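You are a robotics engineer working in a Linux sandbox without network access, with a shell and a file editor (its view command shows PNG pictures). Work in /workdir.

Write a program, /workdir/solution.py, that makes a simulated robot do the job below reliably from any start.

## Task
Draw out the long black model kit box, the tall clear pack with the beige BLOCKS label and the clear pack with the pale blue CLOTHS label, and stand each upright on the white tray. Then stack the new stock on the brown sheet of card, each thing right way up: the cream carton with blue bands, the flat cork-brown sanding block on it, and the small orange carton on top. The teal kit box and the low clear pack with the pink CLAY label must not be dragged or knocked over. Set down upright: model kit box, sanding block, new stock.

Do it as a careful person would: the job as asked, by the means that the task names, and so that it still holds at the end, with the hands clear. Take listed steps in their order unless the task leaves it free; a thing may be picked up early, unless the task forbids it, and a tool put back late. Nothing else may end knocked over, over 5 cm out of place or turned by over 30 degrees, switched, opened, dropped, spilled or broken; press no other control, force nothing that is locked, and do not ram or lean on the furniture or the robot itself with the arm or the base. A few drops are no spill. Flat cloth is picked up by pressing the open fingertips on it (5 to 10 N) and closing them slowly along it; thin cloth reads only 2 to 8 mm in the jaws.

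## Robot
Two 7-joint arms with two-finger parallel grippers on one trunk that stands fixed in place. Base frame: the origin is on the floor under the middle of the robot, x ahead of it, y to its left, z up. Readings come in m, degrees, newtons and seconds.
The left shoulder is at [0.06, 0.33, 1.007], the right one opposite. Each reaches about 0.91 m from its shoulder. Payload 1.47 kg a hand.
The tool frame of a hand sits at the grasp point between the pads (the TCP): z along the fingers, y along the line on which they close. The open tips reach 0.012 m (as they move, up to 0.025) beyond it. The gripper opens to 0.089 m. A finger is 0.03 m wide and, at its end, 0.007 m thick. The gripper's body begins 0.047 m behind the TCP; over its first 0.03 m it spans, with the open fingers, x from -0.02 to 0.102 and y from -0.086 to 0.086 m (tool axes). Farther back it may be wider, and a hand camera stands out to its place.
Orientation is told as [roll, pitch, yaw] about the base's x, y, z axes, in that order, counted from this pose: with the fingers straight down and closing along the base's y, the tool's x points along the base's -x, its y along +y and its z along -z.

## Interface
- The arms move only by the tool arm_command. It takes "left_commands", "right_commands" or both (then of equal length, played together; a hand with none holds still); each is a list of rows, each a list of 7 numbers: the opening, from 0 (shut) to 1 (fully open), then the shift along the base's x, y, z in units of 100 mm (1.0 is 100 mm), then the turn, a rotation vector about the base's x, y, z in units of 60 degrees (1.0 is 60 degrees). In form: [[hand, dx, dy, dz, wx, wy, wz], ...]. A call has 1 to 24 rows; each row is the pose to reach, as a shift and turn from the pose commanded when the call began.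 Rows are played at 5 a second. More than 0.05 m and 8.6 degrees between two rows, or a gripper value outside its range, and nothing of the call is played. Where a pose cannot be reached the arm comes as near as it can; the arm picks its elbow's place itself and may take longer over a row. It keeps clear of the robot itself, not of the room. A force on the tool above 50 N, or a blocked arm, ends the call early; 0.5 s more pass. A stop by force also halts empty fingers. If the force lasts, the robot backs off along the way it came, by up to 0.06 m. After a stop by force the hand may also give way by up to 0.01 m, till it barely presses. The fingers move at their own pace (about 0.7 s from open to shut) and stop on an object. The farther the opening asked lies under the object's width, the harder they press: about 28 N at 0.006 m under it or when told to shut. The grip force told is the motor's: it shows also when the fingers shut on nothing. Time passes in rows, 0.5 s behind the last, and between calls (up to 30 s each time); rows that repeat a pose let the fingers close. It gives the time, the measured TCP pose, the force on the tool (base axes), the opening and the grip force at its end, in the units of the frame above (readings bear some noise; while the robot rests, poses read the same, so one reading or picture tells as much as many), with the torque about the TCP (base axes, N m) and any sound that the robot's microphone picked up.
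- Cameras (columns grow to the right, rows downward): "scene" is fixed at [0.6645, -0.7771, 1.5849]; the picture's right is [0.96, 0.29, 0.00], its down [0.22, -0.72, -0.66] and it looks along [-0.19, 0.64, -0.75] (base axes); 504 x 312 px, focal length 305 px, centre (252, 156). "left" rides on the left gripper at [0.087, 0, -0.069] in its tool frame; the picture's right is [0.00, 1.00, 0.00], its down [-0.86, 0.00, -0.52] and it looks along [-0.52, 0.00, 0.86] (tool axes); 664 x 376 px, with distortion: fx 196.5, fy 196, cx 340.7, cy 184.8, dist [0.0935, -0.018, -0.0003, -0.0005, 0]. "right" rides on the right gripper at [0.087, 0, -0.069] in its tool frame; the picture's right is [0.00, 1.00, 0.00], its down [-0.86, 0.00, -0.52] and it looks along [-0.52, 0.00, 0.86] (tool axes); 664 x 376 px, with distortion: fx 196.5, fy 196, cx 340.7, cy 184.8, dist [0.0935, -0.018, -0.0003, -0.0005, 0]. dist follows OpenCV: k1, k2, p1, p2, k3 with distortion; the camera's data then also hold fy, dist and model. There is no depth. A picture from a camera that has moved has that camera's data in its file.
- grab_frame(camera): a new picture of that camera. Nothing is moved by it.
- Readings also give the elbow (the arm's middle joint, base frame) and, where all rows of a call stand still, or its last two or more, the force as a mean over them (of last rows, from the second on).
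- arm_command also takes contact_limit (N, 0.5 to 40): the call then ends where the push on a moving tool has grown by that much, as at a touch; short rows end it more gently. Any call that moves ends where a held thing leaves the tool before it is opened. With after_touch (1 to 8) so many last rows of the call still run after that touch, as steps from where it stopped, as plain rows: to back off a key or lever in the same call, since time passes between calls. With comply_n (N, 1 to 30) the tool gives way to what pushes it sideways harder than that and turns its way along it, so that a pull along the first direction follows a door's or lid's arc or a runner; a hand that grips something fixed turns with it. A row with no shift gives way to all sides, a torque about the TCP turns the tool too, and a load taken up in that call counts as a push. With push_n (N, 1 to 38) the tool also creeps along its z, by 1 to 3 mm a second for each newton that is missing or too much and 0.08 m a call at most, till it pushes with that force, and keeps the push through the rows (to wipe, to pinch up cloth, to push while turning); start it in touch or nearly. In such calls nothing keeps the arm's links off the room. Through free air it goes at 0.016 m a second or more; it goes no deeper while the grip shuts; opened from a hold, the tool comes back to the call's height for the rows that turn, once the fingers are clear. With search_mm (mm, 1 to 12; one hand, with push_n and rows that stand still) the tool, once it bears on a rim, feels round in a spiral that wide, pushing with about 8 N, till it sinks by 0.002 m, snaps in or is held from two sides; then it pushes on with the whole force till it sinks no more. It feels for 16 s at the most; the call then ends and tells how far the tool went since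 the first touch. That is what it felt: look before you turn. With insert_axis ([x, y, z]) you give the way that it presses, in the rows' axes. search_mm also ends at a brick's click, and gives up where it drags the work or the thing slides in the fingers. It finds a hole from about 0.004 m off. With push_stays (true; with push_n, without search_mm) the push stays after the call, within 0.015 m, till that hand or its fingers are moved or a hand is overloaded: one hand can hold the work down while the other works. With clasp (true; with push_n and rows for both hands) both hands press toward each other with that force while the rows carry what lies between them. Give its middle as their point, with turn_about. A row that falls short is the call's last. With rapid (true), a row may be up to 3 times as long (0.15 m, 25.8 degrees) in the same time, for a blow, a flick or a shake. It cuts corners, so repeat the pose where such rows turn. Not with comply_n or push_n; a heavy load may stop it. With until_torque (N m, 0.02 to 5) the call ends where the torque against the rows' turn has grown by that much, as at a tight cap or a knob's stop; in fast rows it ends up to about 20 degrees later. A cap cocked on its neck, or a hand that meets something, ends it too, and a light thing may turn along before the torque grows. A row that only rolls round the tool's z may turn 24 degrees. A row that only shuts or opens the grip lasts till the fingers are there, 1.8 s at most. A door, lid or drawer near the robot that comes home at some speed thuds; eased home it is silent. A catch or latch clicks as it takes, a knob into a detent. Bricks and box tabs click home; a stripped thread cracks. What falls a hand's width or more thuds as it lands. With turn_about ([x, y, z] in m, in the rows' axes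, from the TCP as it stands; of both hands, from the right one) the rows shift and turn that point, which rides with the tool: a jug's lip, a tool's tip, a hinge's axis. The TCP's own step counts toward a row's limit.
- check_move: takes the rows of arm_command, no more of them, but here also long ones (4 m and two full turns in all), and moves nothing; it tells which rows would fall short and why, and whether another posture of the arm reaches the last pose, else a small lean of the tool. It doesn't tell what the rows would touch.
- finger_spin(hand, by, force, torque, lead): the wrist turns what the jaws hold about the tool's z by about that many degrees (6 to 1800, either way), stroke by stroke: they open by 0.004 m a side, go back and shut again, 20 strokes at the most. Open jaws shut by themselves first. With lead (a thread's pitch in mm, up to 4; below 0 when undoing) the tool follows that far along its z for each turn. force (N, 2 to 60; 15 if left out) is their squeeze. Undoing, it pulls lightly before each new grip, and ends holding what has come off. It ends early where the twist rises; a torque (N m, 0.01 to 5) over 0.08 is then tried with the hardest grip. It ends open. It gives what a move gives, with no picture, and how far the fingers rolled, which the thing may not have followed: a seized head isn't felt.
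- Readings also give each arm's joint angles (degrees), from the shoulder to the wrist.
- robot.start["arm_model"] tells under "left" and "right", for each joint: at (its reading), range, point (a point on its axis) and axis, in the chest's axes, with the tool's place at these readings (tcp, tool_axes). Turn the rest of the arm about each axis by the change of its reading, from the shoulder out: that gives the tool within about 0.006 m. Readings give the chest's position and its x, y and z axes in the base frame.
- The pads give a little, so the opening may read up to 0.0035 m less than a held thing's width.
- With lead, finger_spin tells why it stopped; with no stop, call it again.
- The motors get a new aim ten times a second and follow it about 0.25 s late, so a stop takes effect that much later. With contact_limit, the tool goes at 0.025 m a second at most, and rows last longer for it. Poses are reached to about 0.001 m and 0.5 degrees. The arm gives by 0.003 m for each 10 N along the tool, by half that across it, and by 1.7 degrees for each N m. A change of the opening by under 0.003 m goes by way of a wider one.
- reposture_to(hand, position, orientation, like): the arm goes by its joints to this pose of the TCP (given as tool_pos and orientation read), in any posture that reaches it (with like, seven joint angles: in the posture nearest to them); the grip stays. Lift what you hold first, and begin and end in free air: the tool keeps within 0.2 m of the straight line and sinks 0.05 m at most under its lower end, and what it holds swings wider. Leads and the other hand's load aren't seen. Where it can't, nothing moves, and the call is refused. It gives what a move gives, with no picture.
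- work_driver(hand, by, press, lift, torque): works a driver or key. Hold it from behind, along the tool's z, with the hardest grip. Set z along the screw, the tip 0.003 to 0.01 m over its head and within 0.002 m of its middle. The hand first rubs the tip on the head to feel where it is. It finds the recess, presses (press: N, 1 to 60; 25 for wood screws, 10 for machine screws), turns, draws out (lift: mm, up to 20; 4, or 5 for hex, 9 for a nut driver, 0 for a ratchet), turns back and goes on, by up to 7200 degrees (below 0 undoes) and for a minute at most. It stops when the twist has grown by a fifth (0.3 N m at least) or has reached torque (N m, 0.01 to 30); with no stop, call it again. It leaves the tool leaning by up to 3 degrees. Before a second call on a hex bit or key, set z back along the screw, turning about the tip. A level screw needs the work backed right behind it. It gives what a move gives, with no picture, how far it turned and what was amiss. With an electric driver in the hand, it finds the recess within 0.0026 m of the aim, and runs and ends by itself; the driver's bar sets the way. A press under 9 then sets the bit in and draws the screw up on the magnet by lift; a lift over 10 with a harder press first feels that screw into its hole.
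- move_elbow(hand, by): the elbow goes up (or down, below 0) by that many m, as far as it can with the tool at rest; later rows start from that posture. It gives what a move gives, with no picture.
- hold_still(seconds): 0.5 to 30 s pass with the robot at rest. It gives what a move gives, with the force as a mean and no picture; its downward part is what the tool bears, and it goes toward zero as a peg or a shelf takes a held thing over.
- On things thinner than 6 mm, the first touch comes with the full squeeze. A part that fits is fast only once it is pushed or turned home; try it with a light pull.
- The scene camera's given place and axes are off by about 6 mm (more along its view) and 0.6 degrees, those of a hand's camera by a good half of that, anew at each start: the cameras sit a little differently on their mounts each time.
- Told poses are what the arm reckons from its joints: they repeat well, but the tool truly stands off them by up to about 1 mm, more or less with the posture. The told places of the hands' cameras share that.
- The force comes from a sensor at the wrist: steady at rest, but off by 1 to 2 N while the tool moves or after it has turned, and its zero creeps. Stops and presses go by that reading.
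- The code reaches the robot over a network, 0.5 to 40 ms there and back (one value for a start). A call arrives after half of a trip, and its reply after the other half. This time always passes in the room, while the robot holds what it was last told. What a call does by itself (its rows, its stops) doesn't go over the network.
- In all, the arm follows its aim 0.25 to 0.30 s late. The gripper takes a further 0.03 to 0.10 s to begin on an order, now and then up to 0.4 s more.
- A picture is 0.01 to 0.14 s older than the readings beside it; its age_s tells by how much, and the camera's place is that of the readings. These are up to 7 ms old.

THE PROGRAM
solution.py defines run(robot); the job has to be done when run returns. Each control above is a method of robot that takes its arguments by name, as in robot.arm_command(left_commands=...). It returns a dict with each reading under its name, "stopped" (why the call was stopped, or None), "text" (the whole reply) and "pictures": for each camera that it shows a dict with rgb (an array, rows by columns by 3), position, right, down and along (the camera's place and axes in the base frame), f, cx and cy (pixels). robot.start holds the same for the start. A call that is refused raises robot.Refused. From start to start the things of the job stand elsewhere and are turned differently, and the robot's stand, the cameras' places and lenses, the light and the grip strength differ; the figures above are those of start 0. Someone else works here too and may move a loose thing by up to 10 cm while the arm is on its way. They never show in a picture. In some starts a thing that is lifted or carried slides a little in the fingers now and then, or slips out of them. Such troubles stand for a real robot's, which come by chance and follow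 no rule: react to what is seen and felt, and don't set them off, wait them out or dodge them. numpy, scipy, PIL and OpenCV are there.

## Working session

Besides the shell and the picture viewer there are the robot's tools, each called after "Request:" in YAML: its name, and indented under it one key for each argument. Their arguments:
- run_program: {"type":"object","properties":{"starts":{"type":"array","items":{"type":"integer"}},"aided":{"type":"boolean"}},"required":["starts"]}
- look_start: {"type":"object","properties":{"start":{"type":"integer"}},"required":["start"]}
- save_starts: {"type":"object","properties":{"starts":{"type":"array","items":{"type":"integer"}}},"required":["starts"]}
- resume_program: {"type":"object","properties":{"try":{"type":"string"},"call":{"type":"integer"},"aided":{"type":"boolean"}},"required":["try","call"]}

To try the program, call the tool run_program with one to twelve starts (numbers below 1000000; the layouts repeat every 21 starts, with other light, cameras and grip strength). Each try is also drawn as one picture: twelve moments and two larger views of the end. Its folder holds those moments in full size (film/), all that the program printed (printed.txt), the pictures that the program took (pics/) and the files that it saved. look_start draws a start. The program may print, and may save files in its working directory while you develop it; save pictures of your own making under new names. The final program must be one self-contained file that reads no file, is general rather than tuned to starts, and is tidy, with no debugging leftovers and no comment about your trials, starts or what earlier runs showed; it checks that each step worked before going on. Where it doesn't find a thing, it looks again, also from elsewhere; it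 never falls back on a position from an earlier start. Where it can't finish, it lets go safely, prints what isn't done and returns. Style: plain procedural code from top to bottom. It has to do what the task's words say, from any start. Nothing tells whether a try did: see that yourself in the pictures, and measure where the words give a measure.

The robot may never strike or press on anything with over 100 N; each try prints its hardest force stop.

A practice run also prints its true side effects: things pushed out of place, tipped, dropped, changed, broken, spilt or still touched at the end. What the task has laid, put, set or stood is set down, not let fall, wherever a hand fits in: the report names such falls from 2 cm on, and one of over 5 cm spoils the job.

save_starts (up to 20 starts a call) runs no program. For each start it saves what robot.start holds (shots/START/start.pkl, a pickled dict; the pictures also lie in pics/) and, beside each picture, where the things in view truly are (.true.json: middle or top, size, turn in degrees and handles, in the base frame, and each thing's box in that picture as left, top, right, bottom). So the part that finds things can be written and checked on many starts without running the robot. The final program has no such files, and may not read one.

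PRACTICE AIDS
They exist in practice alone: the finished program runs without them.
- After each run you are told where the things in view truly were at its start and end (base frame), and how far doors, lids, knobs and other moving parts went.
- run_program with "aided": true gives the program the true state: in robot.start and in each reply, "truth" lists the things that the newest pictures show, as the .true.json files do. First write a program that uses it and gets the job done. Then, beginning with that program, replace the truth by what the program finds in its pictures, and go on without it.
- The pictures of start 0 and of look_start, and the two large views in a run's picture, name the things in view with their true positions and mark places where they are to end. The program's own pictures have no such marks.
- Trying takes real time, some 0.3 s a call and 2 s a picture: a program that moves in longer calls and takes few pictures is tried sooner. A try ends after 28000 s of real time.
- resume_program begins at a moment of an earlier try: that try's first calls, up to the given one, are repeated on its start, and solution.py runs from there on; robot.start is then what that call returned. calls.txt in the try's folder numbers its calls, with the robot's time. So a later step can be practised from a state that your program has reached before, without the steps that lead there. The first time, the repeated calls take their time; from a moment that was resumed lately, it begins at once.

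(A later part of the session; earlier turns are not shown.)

```bash
cd /workdir && ls && ls dev && cat dev/build.sh && wc -l dev/p*.py && cat dev/p1_head.py
```

```text
dev
dev_old1
dev_old2
dev_old3
pics
runs
shots
solution.py
start0
v
aided.py
base.py
build.sh
data.py
data2.py
drop.py
dropk.py
edit.py
layouts.py
lint.py
list.py
mounts.pkl
mounts_true.pkl
p1_head.py
p2_vision.py
p3_motion.py
quiet.py
spy.py
t1.py
t77.py
tat.py
tcal.py
tcheck.py
tcol.py
tdet.py
tdown.py
telbow.py
tfaces.py
tfit.py
tflat.py
thand.py
tlat.py
tnear.py
tone.py
tplan.py
tprint.py
tscores.py
tsize.py
tslides.py
tsurvey.py
ttip.py
x_drag.py
x_fall.py
#!/bin/sh
cd /workdir
(cat dev/p1_head.py; cat dev/p2_vision.py dev/p3_motion.py; for f in "$@"; do cat dev/$f.py; done) > solution.py
python -c "import ast;ast.parse(open('/workdir/solution.py').read())" && wc -l solution.py
  179 dev/p1_head.py
  432 dev/p2_vision.py
  739 dev/p3_motion.py
 1350 total
"""Clear three things from the card onto the tray, then stack the new stock on the card.

Every thing is a box of known size. The hand cameras find and measure the boxes by their edges
and colours, a model of the hand chooses grips that keep clear of the neighbours, and each step
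is checked by sight or touch before the next one begins. Lengths are in m, angles in degrees.
"""
import itertools

import cv2
import numpy as np
from scipy.optimize import least_squares
from scipy.spatial.transform import Rotation

BENCH = 0.8
SIZE = {
    "black": (0.3, 0.076, 0.176),
    "teal": (0.3, 0.084, 0.181),
    "blocks": (0.08, 0.055, 0.11),
    "cloths": (0.1, 0.06, 0.08),
    "clay": (0.115, 0.05, 0.04),
    "cream": (0.115, 0.07, 0.076),
    "cork": (0.11, 0.062, 0.03),
    "orange": (0.085, 0.057, 0.045),
    "tray": (0.33, 0.235, 0.013),
    "card": (0.275, 0.31, 0.004),
}
TITLE = {
    "black": "the black kit box", "teal": "the teal kit box", "blocks": "the BLOCKS pack",
    "cloths": "the CLOTHS pack", "clay": "the CLAY pack", "cream": "the cream carton",
    "cork": "the sanding block", "orange": "the orange carton", "tray": "the tray", "card": "the card",
}
FLAT = ("tray", "card")
KITS = ("black", "teal")
PACKS = ("blocks", "cloths", "clay")
BANDED = ("cream", "orange")
ROUNDING = {"blocks": 0.004, "cloths": 0.004, "clay": 0.004, "cork": 0.004, "orange": 0.002}
FILM = 0.001  # how far a pack's wrapping stands out
SHEET = 0.004  # thickness of the card and of the tray's floor
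RIM = 0.004  # width of the tray's rim

# The steps in their order, as what each thing is to stand on, and its place from the middle of that.
SUPPORT = {"black": "tray", "blocks": "tray", "cloths": "tray", "cream": "card", "cork": "cream", "orange": "cork"}
SPOT = {"black": (0.0, -0.065), "blocks": (0.07, 0.06), "cloths": (-0.07, 0.06), "cream": (-0.035, -0.035)}
PATIENCE = 12  # moves spent on one step at the most

# How far a box may be off when it is fitted: along three axes, then about them.
LEVEL = (0.01, 0.01, 0, 0, 0, 10)
ASKEW = (0.01, 0.01, 0.005, 8, 8, 10)
SIDEWAYS = (0, 0.002, 0, 0, 0, 0.5)
CLOSE = (0.003, 0.003, 0.001, 0, 0, 2)
FINE = (0.004, 0.003, 0.002, 0.0015)  # how far edges are sought in each round of a close fit
FAINT = 0.025  # the contrast of an edge that counts half
SURE = 0.55  # agreement with the pictures above which a thing counts as seen
DOUBTFUL = 0.4  # and below which it counts as not there

# Poses for the first look over the bench, as x, y, z, azimuth and lean, and the y about which each thing is
# sought first.
LOOKOUTS = {
    "left": ((0.45, 0.38, 1.15, -90, 15), (0.5, 0.25, 1.12, 0, 20),
             (0.5, 0.48, 1.12, 0, 20), (0.55, 0.38, 1.12, 90, 5)),
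    "right": ((0.5, -0.25, 1.15, 90, 15), (0.5, -0.02, 1.18, 0, 20),
              (0.5, -0.3, 1.12, 0, 20), (0.55, -0.15, 1.12, -90, 5)),
}
ZONE = {"teal": 0.05, "black": 0.05, "blocks": -0.1, "cloths": -0.1, "clay": -0.1,
        "cream": 0.4, "cork": 0.4, "orange": 0.4, "tray": -0.3, "card": 0.0}

SHOULDER = {"left": np.array([0.06, 0.33, 1.007]), "right": np.array([0.06, -0.33, 1.007])}
PARK = {"left": (0.38, 0.42, 1.13), "right": (0.35, -0.5, 1.13)}
FREE_HEIGHT = 1.06  # an empty hand passes over everything at this height
LOW_ELBOW = 1.19  # under this height the forearm comes near the tall boxes
REACH = 0.625  # from the shoulder to the wrist
TWIST = 135  # how far the hand is turned to either side at the most
FULL_GAP = 0.089
WIDEST = 0.081  # the widest thing that the fingers go round
SLIDE_GAP = 0.045  # the opening for sliding a thing with the fingertips
DEEPEST = 0.053  # how far the fingertips go down a thing's sides at the most
STEEP = (0, 10, -10, 20, -20)  # leans of the hand for carrying a thing
SLANTED = (45, -45, 35, -35, 55, -55)  # and for turning it over

UP = np.array([0.0, 0.0, 1.0])
CORNERS = np.array(list(itertools.product((-0.5, 0.5), repeat=3)))
POSTURES = (np.eye(3), np.array([[1, 0, 0], [0, 0, -1], [0, 1, 0]]), np.array([[0, 0, 1], [0, 1, 0], [-1, 0, 0]]))

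reading = {}  # the robot's newest readings
opening = {}  # by hand: the gap that the fingers are told to keep
mount = {}  # by hand: how far its camera sits off the given place and axes
load = {}  # by hand: the held box, in the tool frame
world = {}  # by name: the box, with its middle p and axes R
pattern = {}  # by name: the print on the thing's top
set_down = set()  # things that have been set down in their places
fallen = set()  # things that may lie on any face
doubts = []  # what has been looked into since the last grip


# ---------------------------------------------------------------- geometry

def turn(axis, degrees):
    return Rotation.from_euler(axis, degrees, degrees=True).as_matrix()


def spin(vector):
    return cv2.Rodrigues(np.asarray(vector, float))[0]


def make_box(name, middle, axes, size=None):
    return {"name": name, "p": np.array(middle, float), "R": axes,
            "size": np.array(SIZE[name] if size is None else size)}


def corners(box):
    return box["p"] + (CORNERS * box["size"]) @ box["R"].T


def top(box):
    return corners(box)[:, 2].max()


def bottom(box):
    return corners(box)[:, 2].min()


def upright(box):
    return box["R"][2, 2] > 0.9


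def levelled(R):
    """The nearest axes of which one is exactly vertical."""
    up = max(np.r_[R.T, -R.T], key=lambda axis: axis[2])
    return spin(np.cross(up, UP)) @ R


def solids(but=None):
    return [box for name, box in world.items() if name != but and name not in FLAT]


def separation(a, b):
    """The gap between two boxes; below zero where they overlap."""
    axes = np.r_[a["R"].T, b["R"].T]
    extent = np.abs(axes @ a["R"]) @ a["size"] / 2 + np.abs(axes @ b["R"]) @ b["size"] / 2
    return np.max(np.abs(axes @ (a["p"] - b["p"])) - extent)


def room(parts, R, places, boxes):
    """For each place of the tool, the least gap between these parts of it and the boxes."""
    least = np.ones(len(places))
    tool_axes = np.c_[R, R @ turn("x", 45)]
    for box in boxes:
        axes = np.c_[box["R"], tool_axes]
        spans, shift = corners(box) @ axes, places @ axes
        low, high = spans.min(0) - shift, spans.max(0) - shift
        for part in parts:
            own = part @ R.T @ axes
            least = np.minimum(least, np.maximum(own.min(0) - high, low - own.max(0)).max(1))
    return least


def tip_reach(gap):
    """How far the fingertips stand beyond the TCP at this opening."""
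    return np.interp(gap, (0.03, 0.053, 0.071, 0.089), (0.025, 0.022, 0.018, 0.012))


def hand_parts(gap):
    """The hand as convex parts, each given by its corners in the tool frame."""
    gaps = (0.0, 0.053, 0.071, 0.089)
    knuckle_y = np.interp(gap, gaps, (0.052, 0.076, 0.082, 0.087))
    knuckle_z = np.interp(gap, gaps, (-0.035, -0.05, -0.06, -0.072))
    pad, tip = gap / 2, tip_reach(gap)
    finger = [(pad, tip), (pad + 0.007, tip), (pad + 0.007, tip - 0.042), (pad, tip - 0.042)]
    rib = [(pad + 0.007, tip - 0.01), (pad + 0.015, tip - 0.01), (pad + 0.015, tip - 0.042)]
    link = [(pad, tip - 0.042), (pad + 0.018, tip - 0.042), (knuckle_y, knuckle_z + 0.008),
            (knuckle_y, knuckle_z - 0.005), (0.025, -0.08)]
    parts = [np.array([(x, side * y, z) for x in (-half, half) for y, z in outline])
             for outline, half in ((finger, 0.016), (rib, 0.008), (link, 0.012)) for side in (-1, 1)]
    blocks = (((-0.024, 0.03), (-0.052, 0.052), (-0.15, -0.047)),
              ((-0.059, -0.03), (-0.018, 0.018), (-0.118, -0.079)),
              ((0.073, 0.11), (-0.018, 0.018), (-0.097, -0.063)),
              ((-0.042, 0.042), (-0.045, 0.045), (-0.28, -0.15)))
    return parts + [np.array(list(itertools.product(*spans))) for spans in blocks]
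```

```bash
cd /workdir && sed -n 1,420p dev/p3_motion.py
```

```text
# ---------------------------------------------------------------- moving the hands

def pose(hand):
    return np.array(reading[hand + "_tool_pos"]), turn("xyz", reading[hand + "_orientation"]) @ np.diag([-1, 1, -1])


def facing(azimuth, lean=0.0):
    """Fingers down with the camera's side toward the azimuth, then swung that way by lean."""
    return turn("z", azimuth) @ np.diag([1, -1, -1]) @ turn("y", lean)


def outward(hand, p):
    x, y, _ = p - SHOULDER[hand]
    return np.degrees(np.arctan2(y, x))


def twist(hand, p, R):
    """How far the hand is turned from having its camera away from the shoulder."""
    return (np.degrees(np.arctan2(R[0, 1], -R[1, 1])) - outward(hand, p) + 180) % 360 - 180


def stretch(hand, p, R):
    """The distance from the shoulder to the wrist with the tool at this pose."""
    x, y, z = ((p - SHOULDER[hand]) @ R).T
    return np.hypot(np.hypot(x, y) - 0.076, z - 0.247)


def within_reach(hand, p, R):
    """The orientation R, leaning outward as much as the arm needs to reach p."""
    axis = turn("z", outward(hand, p) - 90)[:, 0]
    for lean in np.radians(np.arange(0, 46, 3)):
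        leaning = spin(lean * axis) @ R
        if stretch(hand, p, leaning) < REACH:
            break
    return leaning


def between(hand, start, goal, step):
    """Poses from start to goal in steps that a row allows, turning the way that the wrist can."""
    headings = [outward(hand, p) + twist(hand, p, R) for p, R in (start, goal)]
    tilts = [Rotation.from_matrix(facing(heading).T @ R).as_rotvec()
             for heading, (_, R) in zip(headings, (start, goal))]
    angle = abs(headings[1] - headings[0]) + np.degrees(np.linalg.norm(tilts[1] - tilts[0]))
    count = int(max(np.linalg.norm(goal[0] - start[0]) / step, angle / 7.5)) + 2
    path = zip(np.linspace(start[0], goal[0], count), np.linspace(*headings, count), np.linspace(*tilts, count))
    return [(p, facing(heading) @ spin(tilt)) for p, heading, tilt in path][1:]


def carried(hand, p, R):
    """Where the held thing is with the tool at this pose."""
    return dict(load[hand], p=p + R @ load[hand]["p"], R=R @ load[hand]["R"])


def seen_from(box, p, R):
    """The box in the frame that stands at this pose."""
    return dict(box, p=(box["p"] - p) @ R, R=R.T @ box["R"])


def width_along(box, way):
    return box["size"][np.argmax(np.abs(way @ box["R"]))]


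def holds(hand, width):
    return reading[hand + "_finger_force"] > 3 and -0.007 < reading[hand + "_finger_gap"] - width < 0.004


def play(robot, hand, p, R, step, **options):
    """Go straight to the pose and tell what stopped the hand on its way, if anything did."""
    for _ in range(8):
        here, axes = pose(hand)
        path = between(hand, (here, axes), (p, R), step)
        rows = [np.r_[opening[hand] / FULL_GAP, (q - here) * 10,
                      Rotation.from_matrix(Q @ axes.T).as_rotvec(degrees=True) / 60].tolist() for q, Q in path[:23]]
        reading.update(robot.arm_command(**{hand + "_commands": rows + rows[-1:]}, **options))
        if hand in load and not holds(hand, width_along(load[hand], np.eye(3)[1])):
            name = load.pop(hand)["name"]
            fallen.add(name)
            raise RuntimeError(f"{TITLE[name]} slipped out of the fingers")
        if reading["stopped"] or len(path) == len(rows):
            break
    return reading["stopped"]


def move(robot, hand, p, R, step=None, slack=0.005):
    """Go to the pose through free air, and make sure that the hand got there."""
    for _ in range(2):
        stopped = play(robot, hand, p, R, step or (0.025 if hand in load else 0.04))
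        if stopped:
            raise RuntimeError(stopped)
        if np.linalg.norm(pose(hand)[0] - p) < slack:
            return
    raise RuntimeError(f"the {hand} hand fell short of its goal")


def feel_to(robot, hand, p, R, force):
    """Go slowly to the pose and tell whether the hand met something before it got there."""
    return play(robot, hand, p, R, 0.004, contact_limit=force) is not None


def set_gap(robot, hand, gap):
    opening[hand] = float(np.clip(gap, 0, FULL_GAP))
    reading.update(robot.arm_command(**{hand + "_commands": [[opening[hand] / FULL_GAP, 0, 0, 0, 0, 0, 0]]}))


def rise(robot, hand, height):
    """Go straight up; the hand leans for reach only once it has to."""
    p, R = pose(hand)
    places = [p + UP * lift for lift in np.arange(height - p[2], 0.005, -0.01)]
    straight = [place for place in places if stretch(hand, place, R) < REACH + 0.01]
    if straight:
        move(robot, hand, straight[0], R)
    if len(straight) < len(places):
        move(robot, hand, places[0], within_reach(hand, places[0], R))


def travel(robot, hand, p, R, height=FREE_HEIGHT, slack=0.005):
    """Go up to the height, across, and down to the pose with the elbow kept high."""
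    rise(robot, hand, height)
    above = np.r_[p[:2], max(height, p[2])]
    move(robot, hand, above, within_reach(hand, above, R), slack=slack)
    if reading[hand + "_elbow"][2] < LOW_ELBOW:
        reading.update(robot.move_elbow(hand=hand, by=0.08))
    if p[2] < height:
        move(robot, hand, p, within_reach(hand, p, R))


def park(robot, hand):
    if np.linalg.norm(pose(hand)[0] - PARK[hand]) > 0.02:
        travel(robot, hand, np.array(PARK[hand]), facing(0))


def other_hand(hand):
    return "left" if hand == "right" else "right"


# ---------------------------------------------------------------- keeping track of the things

def look(robot, hand):
    picture = robot.grab_frame(camera=hand)["pictures"][hand]
    view = make_view(hand, picture, *pose(hand), reading[hand + "_finger_gap"])
    if hand in load:
        view["held"] = [dict(carried(hand, *pose(hand)), size=load[hand]["size"] + 0.008)]
    return view


def look_from(robot, hand, lookouts):
    """A view from each lookout, raised by as much as a held thing hangs down."""
    hang = pose(hand)[0][2] - bottom(carried(hand, *pose(hand))) if hand in load else 0.0
    views = []
    for x, y, z, azimuth, lean in lookouts:
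        travel(robot, hand, np.array([x, y, z + hang]), facing(azimuth, lean), FREE_HEIGHT + hang, slack=0.1)
        views.append(look(robot, hand))
    return views


def look_around(robot, hand, spot):
    """Views of the spot from either side and from above."""
    azimuth = np.clip(outward(hand, spot), -25, 25)
    lookouts = []
    for back, aside, swing in ((0.08, 0.15, -20), (0.05, 0.0, 0), (0.08, -0.15, 20)):
        x, y, _ = spot + turn("z", azimuth) @ (-back, aside, 0) - SHOULDER[hand]
        distance = np.hypot(x, y)
        x, y = SHOULDER[hand][:2] + np.array([x, y]) * np.clip(distance, 0.3, 0.66) / distance
        lookouts.append((x, y, FREE_HEIGHT + 0.01, azimuth + swing, 18))
    return look_from(robot, hand, lookouts)


def posture(box):
    """The axes of the box as it lies, with its turn about the vertical left out."""
    return POSTURES[2 - np.argmax(np.abs(box["R"][2]))]


def shows(views, box):
    areas = [area for view in views for _, area in face_colours(view, box, solids(box["name"])).values()]
    return sum(areas) > 900


def sought_near(name, views):
    """The thing as the views show it: at its known place, unless they clearly show it nearby."""
    box, others = world[name], solids(name)
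    here = measured(box, views, others)
    if here["score"] > 0.8:
        return here
    rival = best_of(sightings(name, posture(box), bottom(box), box["p"], (0.12, 0.12), views, others, 3), views, others)
    return rival if rival and rival["score"] > max(SURE, here["score"] + 0.1) else here


def convincing(box):
    return box["score"] > (DOUBTFUL if box["name"] in KITS + FLAT else SURE)


def apart(a, b):
    """How far the corners of one box lie from those of the other at the most."""
    return np.linalg.norm(corners(a)[:, None] - corners(b), axis=-1).min(1).max()


def has_moved(box, tolerance=0.008):
    return apart(box, world[box["name"]]) > tolerance + 0.008 * (box["name"] in KITS + FLAT)


def doubt(name, problem, times=1):
    """Break off to look again, unless a good look has just laid this many such doubts to rest."""
    if doubts.count((name, problem)) < times:
        doubts.append((name, problem))
        raise RuntimeError(f"{TITLE[name]} {problem}")


def confirm(name, view):
    """Make sure that the view shows the thing, and those around it, where they are known to be."""
    for box in [world[name]] + solids(name):
        if separation(box, world[name]) < 0.06 and shows([view], box):
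            seen = sought_near(box["name"], [view])
            if seen["score"] > SURE and has_moved(seen, 0.008 if box["name"] == name else 0.016):
                doubt(box["name"], "is not where it was", 3)
            if seen["score"] < DOUBTFUL and box["name"] == name and name not in FLAT:
                doubt(name, "is not seen clearly")


def search(name, views, middle, half, anyhow):
    """The likeliest place of the thing within half of middle: upright on the bench, or, with
    anyhow, also lying on any face, askew, and on top of another thing."""
    others = solids(name)
    grounds = [(BENCH + (name not in FLAT) * SHEET / 2, middle, half)]
    postures = POSTURES[:1]
    if anyhow and name not in FLAT:
        postures = POSTURES
        grounds += [(top(box), box["p"], np.ptp(corners(box), axis=0)[:2] / 2) for box in others
                    if name not in KITS and (np.abs(box["p"] - middle)[:2] < np.add(half, 0.1)).all()]
    guesses = [resting(box) for axes, ground in itertools.product(postures, grounds)
               for box in sightings(name, axes, *ground, views, others, 3 if anyhow else 6)]
    best = best_of(guesses, views, others)
    if best and len(postures) > 1:
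        askew = best_of(guesses, views, others, ASKEW)
        if askew["score"] > best["score"] + 0.1:
            return askew
    return best


def resting(box):
    """The box, if it is near the bench, at the height of the bench, the card or the tray under it."""
    if box["name"] in FLAT or bottom(box) > BENCH + 0.02 or not all(name in world for name in FLAT):
        return box
    on_sheet = any(overhang(box["p"][None], world[name]) < 0.02 for name in FLAT)
    return dict(box, p=box["p"] + UP * (BENCH + SHEET * on_sheet - bottom(box)))


def overhang(points, support):
    """How far the points stand out over the support's outline; below zero if they are within."""
    return (np.abs((points - support["p"]) @ support["R"]) - support["size"] / 2)[:, :2].max()


def bears(box):
    """The things that lie on the box."""
    return [upper for upper in solids(box["name"]) if abs(bottom(upper) - top(box)) < 0.008
            and separation(dict(upper, p=upper["p"] - 0.02 * UP), box) < -0.008]


def survey(robot):
    """Look over the whole bench with both hands, learn how their cameras sit, and find the things."""
    views, pairs = {}, {}
    for hand in LOOKOUTS:
        views[hand] = look_from(robot, hand, LOOKOUTS[hand])
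        park(robot, hand)
        pairs[hand] = match_spots(views[hand], np.mean(LOOKOUTS[hand], axis=0))
        calibrate(hand, pairs[hand])
    useful = {name: views["left"] * (y >= 0) + views["right"] * (y < 0.2) for name, y in ZONE.items()}
    for name, y in ZONE.items():
        box = search(name, useful[name], np.array([0.55, y, BENCH]), (0.25, 0.33), anyhow=False)
        if box and box["score"] > DOUBTFUL - 0.1:
            world[name] = box
    for _ in range(2):
        for hand in LOOKOUTS:
            boxes = [fit(resting(box), views[hand], solids(name), spans=(0.004, 0.002)) for name, box in world.items()]
            calibrate(hand, pairs[hand], views[hand], boxes)
        for name, box in world.items():
            world[name] = measured(resting(box), useful[name], solids(name))
    for name in [name for name, box in world.items() if not convincing(box)]:
        del world[name]
    check_tops(views["left"] + views["right"])


def check_tops(views):
    """Remember the print on each thing's top when it is first seen, and tell by it which way a fallen thing lies."""
    for name, box in world.items():
        if not upright(box):
            fallen.add(name)
        if name in pattern and name in fallen:
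            world[name] = with_true_top(box, pattern[name], views, solids(name))
        elif name not in pattern and name not in fallen and name in SUPPORT:
            for seen in top_patterns(box, views, solids(name), 0.009)[:1]:
                pattern[name] = seen


def review(robot, hand, spot):
    """Look at the spot from several sides and bring what is known of the things near it up to date.
    A missing thing is sought first, since it may hide the others."""
    views = look_around(robot, hand, np.array([max(spot[0], 0.45), spot[1], BENCH]))
    find_missing(views, spot, (0.2, 0.2), SURE + 0.15)
    for name, box in sorted(world.items(), key=lambda item: -top(item[1])):
        if overhang(spot[None], box) < 0.15 and shows(views, box):
            seen = sought_near(name, views)
            if convincing(seen):
                if has_moved(seen) or name not in KITS + FLAT or overhang(spot[None], box) < 0:
                    world[name] = seen
            elif name in SUPPORT and not bears(box):
                del world[name]
    find_missing(views, spot, (0.2, 0.2), SURE)
    check_tops(views)


def missing():
    held = [box["name"] for box in load.values()]
    return [name for name in ZONE if name not in world and name not in held]


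def find_missing(views, middle, half, least):
    """Seek the missing things within half of middle, and take those that agree better than least as found."""
    for name in missing():
        box = search(name, views, middle, half, anyhow=True)
        if box and box["score"] > least:
            world[name] = box


def search_bench(robot):
    """Look for the missing things from other places than the first survey's."""
    views = []
    for hand, y in (("left", 0.5), ("left", 0.2), ("right", -0.08), ("right", -0.38)):
        park(robot, other_hand(hand))
        views += look_around(robot, hand, np.array([0.55, y, BENCH]))
    find_missing(views, np.array([0.55, 0.1, BENCH]), (0.28, 0.7), DOUBTFUL)
    check_tops(views)


# ---------------------------------------------------------------- choosing grips and places

def ground_under(box):
    return make_box("ground", (*box["p"][:2], bottom(box) - 0.5), np.eye(3), (2, 2, 1))


def turns_left(box):
    """How many quarter turns between the fingers it takes to bring the box upright."""
    if upright(box):
        return 0
    lying = abs(box["R"][2, 2]) < 0.5
    return 1 if lying and width_along(box, np.cross(box["R"][:, 2], UP)) <= WIDEST else 2


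def quarter_turn(R):
    """The turn that takes a slanted hand over to slanting the other way."""
    axis = np.cross(UP, R[:, 2])
    return spin(axis / np.linalg.norm(axis) * np.pi / 2)


def choose_grip(hand, box, leans=STEEP):
    """The best grip from above that keeps clear of everything else, or None. It is given in the frame
    of the box, so that it follows when the box is measured anew. A slanted grip is for giving the box
    a quarter turn toward being upright."""
    obstacles = solids(box["name"]) + [ground_under(box)]
    best, best_score = None, -np.inf
    for axis, side, lean in itertools.product(range(3), (1, -1), leans):
        across, width = side * levelled(box["R"])[:, axis], box["size"][axis]
        R = facing(np.degrees(np.arctan2(across[0], -across[1])), lean)
        turned = abs(twist(hand, box["p"], R))
        tip = quarter_turn(R) if leans == SLANTED else np.eye(3)
        after = dict(box, R=tip @ levelled(box["R"]))
        useless = leans == SLANTED and turns_left(after) >= turns_left(box)
        if abs(across[2]) > 0.5 or width > WIDEST or turned > TWIST or useless:
            continue
        gap = min(FULL_GAP, width + 0.02)
        ways = np.array([np.cross(across, UP), across, -UP])
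        farthest = max(width_along(box, ways[0]) / 2 - 0.02, 0.002)
        steps = np.array(list(itertools.product(np.linspace(-farthest, farthest, 41),
                                                np.linspace(-1, 1, 3) * ((gap - width) / 2 - 0.0045),
                                                np.arange(0.018, DEEPEST, 0.002))))
        places = box["p"] + UP * width_along(box, UP) / 2 + steps @ ways - tip_reach(width) * R[:, 2]
        parts = hand_parts(gap) + hand_parts(width)[:6]
        clear = np.min([room(parts, R, places, obstacles), room(parts[6:10], R, places, [box]),
                        room(parts, tip @ R, box["p"] + (places - box["p"]) @ tip.T, [ground_under(after)])], axis=0)
        score = np.interp(clear, (0, 0.005, 0.008), (0, 0.1, 0.106)) + np.abs(steps) @ (-0.5, -1.0, 1.0)
        score -= 0.001 * abs(abs(lean) - leans[0]) + 1e-5 * turned + 0.04 * (gap - width < 0.012)
        score[(clear < 0.003) | (stretch(hand, places + 0.07 * UP, R) > REACH)] = -np.inf
        if score.max() > best_score:
            pick, best_score = np.argmax(score), score.max()
            easy = clear[pick] > 0.005 and abs(steps[pick, 0]) < 0.022
            best = {"p": places[pick], "R": R, "gap": gap, "width": width, "easy": easy, "after": after}
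    return best and seen_from(best, box["p"], box["R"])


def easily_gripped(hand, box):
    grip = choose_grip(hand, box)
    return grip is not None and grip["easy"]


def grip_pose(box, grip):
    return box["p"] + box["R"] @ grip["p"], box["R"] @ grip["R"]


def choose_slide(hand, box):
    """A pose with the fingertips on top of the box, far enough to the rear that it does not tip, and a
    stroke toward the nearest place where it is easily gripped; None if there is no such place."""
    others, parts = solids(box["name"]), hand_parts(SLIDE_GAP)
    length = box["R"][:, np.argmax(box["size"] * (np.abs(box["R"][2]) < 0.5))]
    azimuth, across = np.degrees(np.arctan2(length[1], length[0])), np.cross(UP, length)
    height, half = width_along(box, UP), width_along(box, across) / 2
    nearest = min(box["p"][0], corners(world["card"])[:, 0].min() + 0.03)
    for distance, angle in itertools.product((0.025, 0.04, 0.06, 0.09), (90, 270, 45, 135, 225, 315, 0, 180)):
        way = turn("z", azimuth + angle)[:, 0]
        path = [dict(box, p=box["p"] + share * distance * way) for share in (0.3, 0.7, 1.0)]
        if (path[-1]["p"][0] < nearest or any(separation(a, b) < 0.003 for a in path for b in others)
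                or not easily_gripped(hand, path[-1])):
            continue
        stroke = way * min(1.4 * distance, 0.04 if height > 0.05 else 0.06)
        touch = np.r_[box["p"][:2], top(box)] - across * round(way @ across) * min(half - 0.013, 1.3 * height - half)
        for lean, quarter in itertools.product((0, -8, 8, -16, 16, -24, 24, -32, -40), (90, 270)):
            R = facing(azimuth + quarter, lean)
            p = touch - R @ (-0.015 * np.sign(lean), 0, tip_reach(SLIDE_GAP))
            places = np.linspace(p, p + stroke, 4)
            if (abs(twist(hand, p, R)) < TWIST and stretch(hand, places + 0.03 * UP, R).max() < REACH
```

```bash
cd /workdir && sed -n 420,740p dev/p3_motion.py
```

```text
            if (abs(twist(hand, p, R)) < TWIST and stretch(hand, places + 0.03 * UP, R).max() < REACH
                    and room(parts, R, places, others).min() > 0.007):
                return p, R, stroke
    return None


def tool_pose_for(hand, box):
    """The pose of the tool that brings the held thing to where this box is."""
    R = box["R"] @ load[hand]["R"].T
    return box["p"] - R @ load[hand]["p"], R


def choose_place(hand, name):
    """Where to set the held thing down on its support, with room for the thing and the opening hand."""
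    support, others = world[SUPPORT[name]], solids(SUPPORT[name])
    floor, shifts, yaws = top(support), np.zeros((1, 3)), (0, 180)
    if name in SPOT:
        floor, yaws = BENCH + SHEET, (0, 180) if name in KITS else (0, 90, 180, 270)
        shifts = level_grid((0, 0), (0.12, 0.06), 0, 0.002).reshape(-1, 3)
    middle = np.r_[support["p"][:2] + SPOT.get(name, 0), floor + SIZE[name][2] / 2]
    choices = []
    for yaw in yaws:
        box = make_box(name, middle, turn("z", yaw) @ support["R"])
        p, R = tool_pose_for(hand, box)
        clear = room(hand_parts(load[hand]["gap"]) + [corners(load[hand])], R, p + shifts, others)
        if name in SPOT:
            outline = np.abs((corners(box) + shifts[:, None] - support["p"]) @ support["R"]) - support["size"] / 2
            clear = np.minimum(clear, -RIM - outline[..., :2].max((1, 2)))
        score = 10 * np.minimum(clear, 0.012) - np.linalg.norm(shifts, axis=1) - 0.02 * (yaw % 180 > 0)
        score -= 5 * np.maximum(stretch(hand, p + shifts + 0.13 * UP, R) - REACH, 0)
        score -= np.interp(abs(twist(hand, p, R)), (0, TWIST, TWIST + 10), (0, 0.001, 1))
        choices.append((score.max(), clear[np.argmax(score)], dict(box, p=middle + shifts[np.argmax(score)])))
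    _, clear, box = max(choices, key=lambda choice: choice[0])
    if clear < 0:
        raise RuntimeError(f"there is no room to set {TITLE[name]} down")
    return box


def choose_rest(hand):
    """A free place near where the held thing lay; if it needs turning, one where that can be done."""
    box, card = load[hand]["after"], world["card"]["p"]
    box = dict(box, p=box["p"] + UP * (BENCH - bottom(box)))
    spots = level_grid(card + (0, 0.2, 0), (0.061, 0.3), box["p"][2], 0.02).reshape(-1, 3)
    shifts = np.zeros((1, 3)) if box["name"] in KITS else spots - box["p"]
    choices = []
    for yaw in range(-180, 180, 20):
        turned = dict(box, R=turn("z", yaw) @ box["R"])
        p, R = tool_pose_for(hand, turned)
        clear = room(hand_parts(load[hand]["gap"]) + [corners(load[hand])], R, p + shifts, solids())
        for shift, gap, distance in zip(shifts, clear, stretch(hand, p + shifts + 0.07 * UP, R)):
            if gap > -0.002 and distance < REACH and abs(twist(hand, p + shift, R)) < TWIST:
                score = np.interp(gap, (0, 0.015, 0.04), (0, 1, 1.1)) - np.linalg.norm(shift) - 0.0003 * abs(yaw)
                choices.append((score, dict(turned, p=box["p"] + shift)))
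    if not choices:
        raise RuntimeError(f"there is no room to set {TITLE[box['name']]} aside")
    places = [resting(place) for _, place in sorted(choices, key=lambda choice: -choice[0])[:300]]
    return next((place for place in places if upright(place) or choose_grip(hand, place, SLANTED)), places[0])


def carrying_height(hand, p, R):
    """The height of the tool at which the held thing, even if it slides down in the fingers, passes
    over all that may be in its way to this pose."""
    here, axes = pose(hand)
    way = [carried(hand, *step) for step in between(hand, (np.r_[here[:2], p[2]], axes), (p, R), 0.02)]
    tops = [top(box) for box in solids()
            if box["name"] not in KITS or any(separation(passing, box) < 0.01 for passing in way[1:-1])]
    return max(max(tops) + DEEPEST + p[2] - min(map(bottom, way)), FREE_HEIGHT - 0.02)


# ---------------------------------------------------------------- handling

def slide_clear(robot, hand, name, p, R, stroke):
    """Slide the thing, with the fingertips pressed on its top, to where the hand fits round it."""
    opening[hand] = SLIDE_GAP
    travel(robot, hand, p + 0.03 * UP, R)
    confirm(name, look(robot, hand))
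    if not feel_to(robot, hand, p - 0.008 * UP, R, 3) or pose(hand)[0][2] > p[2] + 0.008:
        raise RuntimeError(f"the fingertips did not come down on {TITLE[name]}")
    play(robot, hand, pose(hand)[0], R, 0.005, push_n=7)
    play(robot, hand, pose(hand)[0] + stroke, R, 0.005, push_n=7)
    world[name] = make_box(name, world[name]["p"] + 0.7 * stroke, world[name]["R"])
    review(robot, hand, world[name]["p"])


def grasp(robot, hand, name, grip):
    """Come down round the thing, looking at it from just above and again before the fingers close gently."""
    p, R = grip_pose(world[name], grip)
    level = facing(outward(hand, p) + twist(hand, p, R))
    opening[hand] = grip["gap"]
    travel(robot, hand, np.r_[p[:2], top(world[name]) + 0.055], R)
    view = look(robot, hand)
    confirm(name, view)
    world[name] = fit(world[name], [view], solids(name), SIDEWAYS, level, FINE)
    p, R = grip_pose(world[name], grip)
    move(robot, hand, np.r_[p[:2], top(world[name]) + 0.035], R)
    if feel_to(robot, hand, p, R, 5) and pose(hand)[0][2] > p[2] + 0.003:
        raise RuntimeError(f"the fingers met something on their way round {TITLE[name]}")
    if name not in KITS:
        shifts = np.outer(np.linspace(-0.06, 0.06, 21), level[:, 0])
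        seen = best_shifted(world[name], shifts, between_fingers(look(robot, hand)), solids(name), CLOSE, level)
        if seen["score"] < 0.3 or has_moved(seen):
            doubt(name, "is not between the fingers", 1 + (seen["score"] > DOUBTFUL))
    set_gap(robot, hand, grip["width"] - 0.0015)
    set_gap(robot, hand, 0.0 if name in KITS else grip["width"] - 0.005)
    if not holds(hand, grip["width"]):
        set_gap(robot, hand, grip["gap"])
        raise RuntimeError(f"the fingers did not close squarely on {TITLE[name]}")
    box = make_box(name, world[name]["p"], world[name]["R"])
    load[hand] = dict(squared(seen_from(box, pose(hand)[0], R)), gap=grip["gap"], before=box, after=grip["after"])
    set_down.discard(name)
    doubts.clear()
    del world[name]


def squared(box):
    """The box, given in the tool frame, as the pads hold it: centred and flat between them."""
    across = max(np.r_[box["R"].T, -box["R"].T], key=lambda axis: axis[1])
    return dict(box, p=box["p"] * (1, 0, 1), R=spin(np.cross(across, (0, 1, 0))) @ box["R"])


def lower(robot, hand, p, R):
    """Lower the held thing till it is borne, which is expected with the tool at this pose. A touch
    that comes early counts only if it comes again."""
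    name = load[hand]["name"]
    for _ in range(4):
        before = pose(hand)[0][2]
        if not feel_to(robot, hand, p - 0.014 * UP, R, 6 if name in KITS else 4):
            raise RuntimeError(f"nothing was felt under {TITLE[name]}")
        if pose(hand)[0][2] < p[2] + 0.004 or pose(hand)[0][2] > before - 0.002:
            return


def release(robot, hand, box):
    """Let go of the held thing, which then stands where this box is, and take the hand up from it."""
    set_gap(robot, hand, load.pop(hand)["gap"])
    world[box["name"]] = dict(box)
    p, R = pose(hand)
    move(robot, hand, np.r_[p[:2], top(box) + 0.055], R, 0.015)


def draw_out(robot, hand, shift):
    """Pull the held thing out along its length, just off the ground, and let it stand there."""
    p, R = pose(hand)
    box = carried(hand, p + shift, R)
    move(robot, hand, p + 0.003 * UP, R)
    move(robot, hand, p + 0.003 * UP + shift, R, 0.008)
    lower(robot, hand, p + shift, R)
    level = turn("z", np.degrees(np.arctan2(box["R"][1, 0], box["R"][0, 0])))
    release(robot, hand, resting(make_box(box["name"], box["p"], level)))
    world[box["name"]] = sought_near(box["name"], [look(robot, hand)])


def draw_away(robot, hand):
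    """Take the held thing just off the ground and a little away from what stands next to it."""
    p, R = pose(hand)
    shifts = level_grid((0, 0), (0.02, 0.02), 0.008, 0.002).reshape(-1, 3)
    parts = hand_parts(reading[hand + "_finger_gap"]) + [corners(load[hand])]
    score = 2 * np.minimum(room(parts, R, p + shifts, solids()), 0.02) - np.linalg.norm(shifts[:, :2], axis=1)
    move(robot, hand, p + shifts[np.argmax(score)], R, 0.008)


def bring_over_card(robot, hand):
    """Lift the drawn out box till the fingers are above its neighbours, and take it along its length away
    from the edge of the bench, so that it is never held high over the floor."""
    p, R = pose(hand)
    p = p + (DEEPEST + 0.012) * UP
    box = carried(hand, p, R)
    way = box["R"][:, 0] * (1, 1, 0) * np.sign(box["R"][0, 0])
    places = np.linspace(p, p + way * max(world["card"]["p"][0] - 0.04 - box["p"][0], 0), 10)
    clear = room(hand_parts(reading[hand + "_finger_gap"]) + [corners(load[hand])], R, places, solids())
    free = np.minimum.accumulate(clear) > min(clear[0], 0.002) - 0.002
    move(robot, hand, p, R)
    move(robot, hand, places[free][-1], R)


def put_down(robot, hand, place, support=None):
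    """Carry the held thing to the place, and let go of it once it is felt and seen to stand there."""
    p, R = tool_pose_for(hand, place)
    if place["name"] in KITS:
        bring_over_card(robot, hand)
    else:
        draw_away(robot, hand)
    height = carrying_height(hand, p, R)
    travel(robot, hand, np.r_[p[:2], height], R, height)
    if support:
        confirm(support, look(robot, hand))
    move(robot, hand, p + DEEPEST * UP, R)
    lower(robot, hand, p, R)
    early = pose(hand)[0][2] > p[2] + 0.012
    if support and (early or support not in FLAT):
        view = look(robot, hand)
        standing, hanging = (best_shifted(box, [0], between_fingers(view), [], CLOSE, np.eye(3))["score"]
                             for box in (place, carried(hand, *pose(hand))))
        if early and hanging > standing:
            doubt(support, "seems to have something lying on it")
        if support not in FLAT:
            seen = best_shifted(world[support], [0], view, solids(support) + [place], CLOSE, np.eye(3))
            if seen["score"] < DOUBTFUL:
                doubt(support, "is not seen under the hand")
    release(robot, hand, place)


def take(robot, hand, name):
    """Grip the thing for carrying or turning, or, if it is hemmed in, only bring it to where it can be gripped."""
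    box = world[name]
    slanted = None if upright(box) else choose_grip(hand, box, SLANTED)
    grip = slanted or choose_grip(hand, box)
    slide = None if name in KITS or slanted or (grip and grip["easy"]) else choose_slide(hand, box)
    if slide:
        slide_clear(robot, hand, name, *slide)
    elif grip:
        grasp(robot, hand, name, grip)
        off_middle = grip["p"][0]
        if abs(off_middle) > 0.06 and name in KITS:
            length = carried(hand, *pose(hand))["R"][:, 0] * (1, 1, 0)
            draw_out(robot, hand, length * (off_middle - 0.03 * np.sign(off_middle)))
    else:
        raise RuntimeError(f"the hand cannot get at {TITLE[name]}")


def deliver(robot, hand, name):
    put_down(robot, hand, choose_place(hand, name), SUPPORT[name])
    set_down.add(name)
    fallen.discard(name)
    confirm(name, look(robot, hand))


def set_aside(robot, hand):
    place = choose_rest(hand)
    put_down(robot, hand, place)
    review(robot, hand, place["p"])


def put_back(robot, hand):
    put_down(robot, hand, load[hand]["before"])


# ---------------------------------------------------------------- the job

def in_place(name):
    """Whether the thing has been set down and, as last seen, stands upright and well within its support."""
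    if name not in set_down or name not in world or SUPPORT[name] not in world:
        return False
    box, support = world[name], world[SUPPORT[name]]
    if name in SPOT:
        borne = overhang(corners(box), support) < 0.003 and bottom(box) < BENCH + 0.015
    else:
        borne = np.linalg.norm((box["p"] - support["p"])[:2]) < 0.015 and abs(bottom(box) - top(support)) < 0.008
    return borne and upright(box)


def hand_for(name):
    return "left" if name not in PACKS + KITS and world[name]["p"][1] > world["card"]["p"][1] - 0.1 else "right"


def advance(robot, hand, name):
    """Work toward having the thing in its place. What lies on it is set aside first, and if it has
    fallen over it is stood up again."""
    if not load:
        park(robot, other_hand(hand))
        uppermost = name
        while bears(world[uppermost]):
            uppermost = bears(world[uppermost])[0]["name"]
        take(robot, hand, uppermost)
    if load and load[hand]["name"] == name and upright(load[hand]["before"]) and not missing():
        deliver(robot, hand, name)
    elif load:
        set_aside(robot, hand)


def work(robot):
    """Do the first step that is not done, again and again, till a last look finds all of them done."""
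    tries = dict.fromkeys(SUPPORT, 0)
    hand, name, spot, inspected = "right", None, None, False
    for _ in range(len(SUPPORT) * PATIENCE):
        try:
            if not world:
                survey(robot)
            elif spot is not None:
                review(robot, hand, spot)
            spot = None
            if missing() and not load:
                search_bench(robot)
                if missing():
                    print("Not found:", ", ".join(TITLE[name] for name in missing()))
                    return
            name = next((name for name in SUPPORT if not in_place(name)), None)
            if name is None and not inspected:
                hand = "right"
                park(robot, "left")
                review(robot, hand, (world["cream"]["p"] + world["black"]["p"]) / 2)
                inspected = True
            elif name is None or tries[name] == PATIENCE:
                return
            else:
                tries[name] += 1
                hand, inspected = hand if load else hand_for(name), False
                advance(robot, hand, name)
        except (RuntimeError, robot.Refused) as trouble:
            print("Looking again:", trouble)
            if spot is None:
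                spot = world[name]["p"] if name in world else pose(hand)[0]


def run(robot):
    """Do the job, leave the hands empty and clear, and tell what is not done."""
    for record in (reading, world, pattern, load, set_down, fallen, doubts):
        record.clear()
    reading.update(robot.start)
    for hand in SHOULDER:
        opening[hand], mount[hand] = FULL_GAP, np.zeros(6)
    work(robot)
    for step, hand in itertools.product((set_aside, put_back, park), SHOULDER):
        try:
            if hand in load or step is park:
                step(robot, hand)
        except (RuntimeError, robot.Refused) as trouble:
            print("While clearing the hands:", trouble)
    undone = [f"{TITLE[name]} on {TITLE[SUPPORT[name]]}" for name in SUPPORT if not in_place(name)]
    print("Not done: " + "; ".join(undone) if undone else "The job is done.")
```

```bash
cd /workdir && cat dev/spy.py dev/dropk.py dev/edit.py dev/lint.py
```

```text
# ================================================================ development harness
import builtins as _b, pickle as _pk, time as _tm, traceback as _tb
_log=open('log.txt','w'); _T={}; _H={}; _shots=[]; _ev=[]; _stack=[]
def _say(*a): _b.print(*a,file=_log,flush=True)
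_seen=set()
def print(*a):
    _say('##',*a); t=' '.join(map(str,a)).replace('Looking again: ','')[:60]
    if t not in _seen: _b.print(t)
    _seen.add(t)
_N={'drying tray':'tray','sanding block pack':'blocks','cloth pack':'cloths','putty box':'cream','cardboard sheet':'card','sanding block':'cork','sanding sponge pack':'orange','clay pack':'clay'}
def _absorb(r):
    for t in r.get('truth') or []:
        n=_N.get(t['name'])
        if t['name']=='model kit box': n='teal' if 'size' in t and abs(min(t['size'])-0.084)<0.003 and abs(t['size'][2]-.181)<.003 else 'black'
        if not n or 'centre' not in t: continue
        new=dict(p=np.array(t['centre']),yaw=t.get('yaw',0)+(90 if n in('black','teal','blocks','cloths','orange') else 0),tilt=t.get('tilt',0))
        if n in _T:
            d=np.linalg.norm(_T[n]['p']-new['p']); held=[h for h in load if load[h]['name']==n]
            if d>0.0015 or abs((_T[n]['yaw']-new['yaw']+180)%360-180)>1.5 or abs(_T[n]['tilt']-new['tilt'])>1.5:
                rel=''
                if held and held[0]+'_tool_pos' in r:
                    h=held[0]; R=turn('xyz',r[h+'_orientation'])@np.diag([-1,1,-1]); rel=('inhand',((new['p']-r[h+'_tool_pos'])@R*1000).round().tolist(),'est',(load[h]['p']*1000).round().tolist())
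                _say('      T',n,t['centre'],new['yaw'],new['tilt'],*rel)
                if rel and abs(rel[1][2]-_H.get(n,rel[3][2]))>5 and rel[1][2]<110: _ev.append(f"slide:{n}:{rel[1][2]-_H.get(n,rel[3][2]):.0f}")
                if rel: _H[n]=rel[1][2]
                elif not held: _H.pop(n,0)
                if not held and d>0.006: _ev.append(f"{n}~{d*1000:.0f}mm@{'/'.join(_stack[1:3])}")
        _T[n]=new
def _err(b):
    t=_T.get(b['name'])
    if t is None: return b['p'].round(3).tolist(),round(np.degrees(np.arctan2(b['R'][1,0],b['R'][0,0]))),b['R'][2].round().tolist()
    return ((b['p']-t['p'])*1000).round().astype(int).tolist(),round(float((np.degrees(np.arctan2(b['R'][1,0],b['R'][0,0]))-t['yaw']+90)%180-90),1)
class _Spy:
    def __init__(s,r): s.r=r; s.start=r.start; s.Refused=r.Refused; s.n=0; _absorb(r.start)
    def __getattr__(s,m):
        def f(**k):
            s.n+=1; r=getattr(s.r,m)(**k)
            if m=='grab_frame':
                c=k['camera']; _absorb(r)
                _shots.append(dict(tag='/'.join(_stack),n=s.n,cam=c,pic=r['pictures'][c],truth=r.get('truth'),T=dict(_T),world={n:dict(b) for n,b in world.items()},load=dict(load),mount=dict(mount),read={k:v for k,v in reading.items() if k not in('pictures','truth','text','arm_model')}))
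                _say('   ',s.n,'shot',len(_shots)-1,c)
            elif m=='arm_command':
                h='left' if 'left_commands' in k else 'right'
                _say('   ',s.n,r['t'],h[0],r[h+'_tool_pos'],r[h+'_orientation'],'F',r[h+'_ft_force'],r[h+'_ft_torque'],'g',r[h+'_finger_gap'],r[h+'_finger_force'],(r['stopped'] or '')[:75],*[(a,v) for a,v in r.items() if not a.startswith(('left_','right_','chest','stop')) and 'joints allow' not in a and a not in('text','t','truth','pictures')])
                if r.get('heard'): _ev.append(f"{r['heard']}@{s.n}")
                _absorb(r)
            else: _say('   ',s.n,m,str(r.get('text'))[:300])
            return r
        return f
def _wrap(name,after=None):
    g=globals().get(name)
    if g is None: return
    def f(*a,**k):
        lab=name+''.join(' '+x for x in a if isinstance(x,str) and x not in('left','right'))
        if not after: _say(' '*len(_stack)+lab)
        _stack.append(lab)
        try: r=g(*a,**k)
        finally: _stack.pop()
        if after: after(lab,r,a)
        return r
    globals()[name]=f
def _box(lab,r,a): _say('      V',lab,*(() if r is None else (r['name'],round(r.get('score',-1),2),*_err(r))))
def _all(lab,r,a): _say('      W',lab,*[(n,*_err(b)) for n,b in world.items()])
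for _n in('advance','grasp','draw_out','put_down','lower','release','slide_clear','search_bench','review','set_aside'): _wrap(_n)
for _n in('sought_near','search','best_shifted'): _wrap(_n,_box)
for _n in('survey','review'): _wrap(_n,_all)
_wrap('choose_grip',lambda l,r,a:_say('      G',a[1]['name'],r and (r['p'].round(3).tolist(),r['R'][:,2].round(2).tolist(),r['gap'],r['width'])))
_wrap('choose_place',lambda l,r,a:_say('      P',r['p'].round(3).tolist(),r['R'][:,0].round(2).tolist(),'load',*[((b['p']*1000).round().tolist(),b['R'][:,2].round(3).tolist()) for b in load.values()]))
_wrap('with_true_top',lambda l,r,a:(_say('      U',r['name'],r['R'][:,2].round(2).tolist(),'true tilt',_T.get(r['name'],{}).get('tilt')),_ev.append(f"{r['name']}^{np.degrees(np.arccos(np.clip(r['R'][2,2],-1,1))):.0f}/{_T.get(r['name'],{}).get('tilt')}")))
_wrap('choose_rest',lambda l,r,a:_say('      R',r['p'].round(3).tolist(),r['R'].T.round(2).tolist()))
_run=run
def run(robot):
    t=_tm.time(); s=_Spy(robot)
    try: _run(s)
    except Exception: _say(_tb.format_exc()); raise
    finally:
        _pk.dump(_shots,open('shots.pkl','wb')); _b.print('EV',*_ev,'| calls',s.n,'real',round(_tm.time()-t))

_dropped=set(); _rng=np.random.default_rng()
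_old=_Spy.__getattr__; _count={}; _when={n:int(_rng.integers(1,4)) if n=='black' else 2 for n in ['black',('blocks','cloths')[_rng.integers(2)],('cream','cork','orange')[_rng.integers(3)]]}
def _ga(s,m):
    f=_old(s,m)
    def g(**k):
        if m=='arm_command':
            h='left' if 'left_commands' in k else 'right'; rows=k[h+'_commands']
            if h in load and any(t.startswith('put_down') for t in _stack):
                n=load[h]['name']; _count[n]=_count.get(n,0)+1
                if _count[n]==_when.get(n):
                    at=min(int(_rng.uniform(0.3,1)*len(rows)),len(rows)-1)
                    w=min(1,(reading[h+'_finger_gap']+0.008)/FULL_GAP)
                    k[h+'_commands']=[r if i<at else [w]+r[1:] for i,r in enumerate(rows[:at+5])]
                    r=f(**k); t=_T.get(n); _ev.append(f"DROP{_count[n]}:{n}:{t['p'].tolist()}:tilt{t['tilt']}"); return r
        return f(**k)
    return g
_Spy.__getattr__=_ga
import re
def sub(s,a,b):
    assert s.count(a)==1,(s.count(a),a); return s.replace(a,b)
def func(s,name,new):
    m=re.search(r'^def '+name+r'\(.*?(?=^\n\n(def |# ---)|\Z)',s,re.S|re.M); assert m,name
    return s[:m.start()]+new.lstrip('\n')+s[m.end():] if new else s[:m.start()]+s[m.end()+2:]
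import ast,re
s=open('/workdir/solution.py').read(); t=ast.parse(s)
names=[n.name for n in t.body if isinstance(n,ast.FunctionDef)]+[x.id for n in t.body if isinstance(n,ast.Assign) for x in n.targets]
used=[n.id for n in ast.walk(t) if isinstance(n,ast.Name) and isinstance(n.ctx,ast.Load)]
print('unused',[n for n in names if n not in used])
import builtins
for f in t.body:
    if isinstance(f,ast.FunctionDef):
        st={n.id for n in ast.walk(f) if isinstance(n,ast.Name) and isinstance(n.ctx,ast.Store)}|{a.arg for a in ast.walk(f) if isinstance(a,ast.arg)}|{g.name for g in ast.walk(f) if isinstance(g,ast.FunctionDef) and g is not f}
        ld={n.id for n in ast.walk(f) if isinstance(n,ast.Name) and isinstance(n.ctx,ast.Load)}
        u=st-ld-{'_'}; sh=st&set(names); un=ld-st-set(names)-set(dir(builtins))-{'np','cv2','itertools','Rotation','least_squares'}
        if u or sh or un: print(f.name,'unused',u,'shadows',sh,'undefined',un)
print('long',[(i+1,len(l)) for i,l in enumerate(s.split('\n')) if len(l)>120])
print('nodoc',[f.name for f in t.body if isinstance(f,ast.FunctionDef) and not ast.get_docstring(f) and f.end_lineno-f.lineno>4])
```

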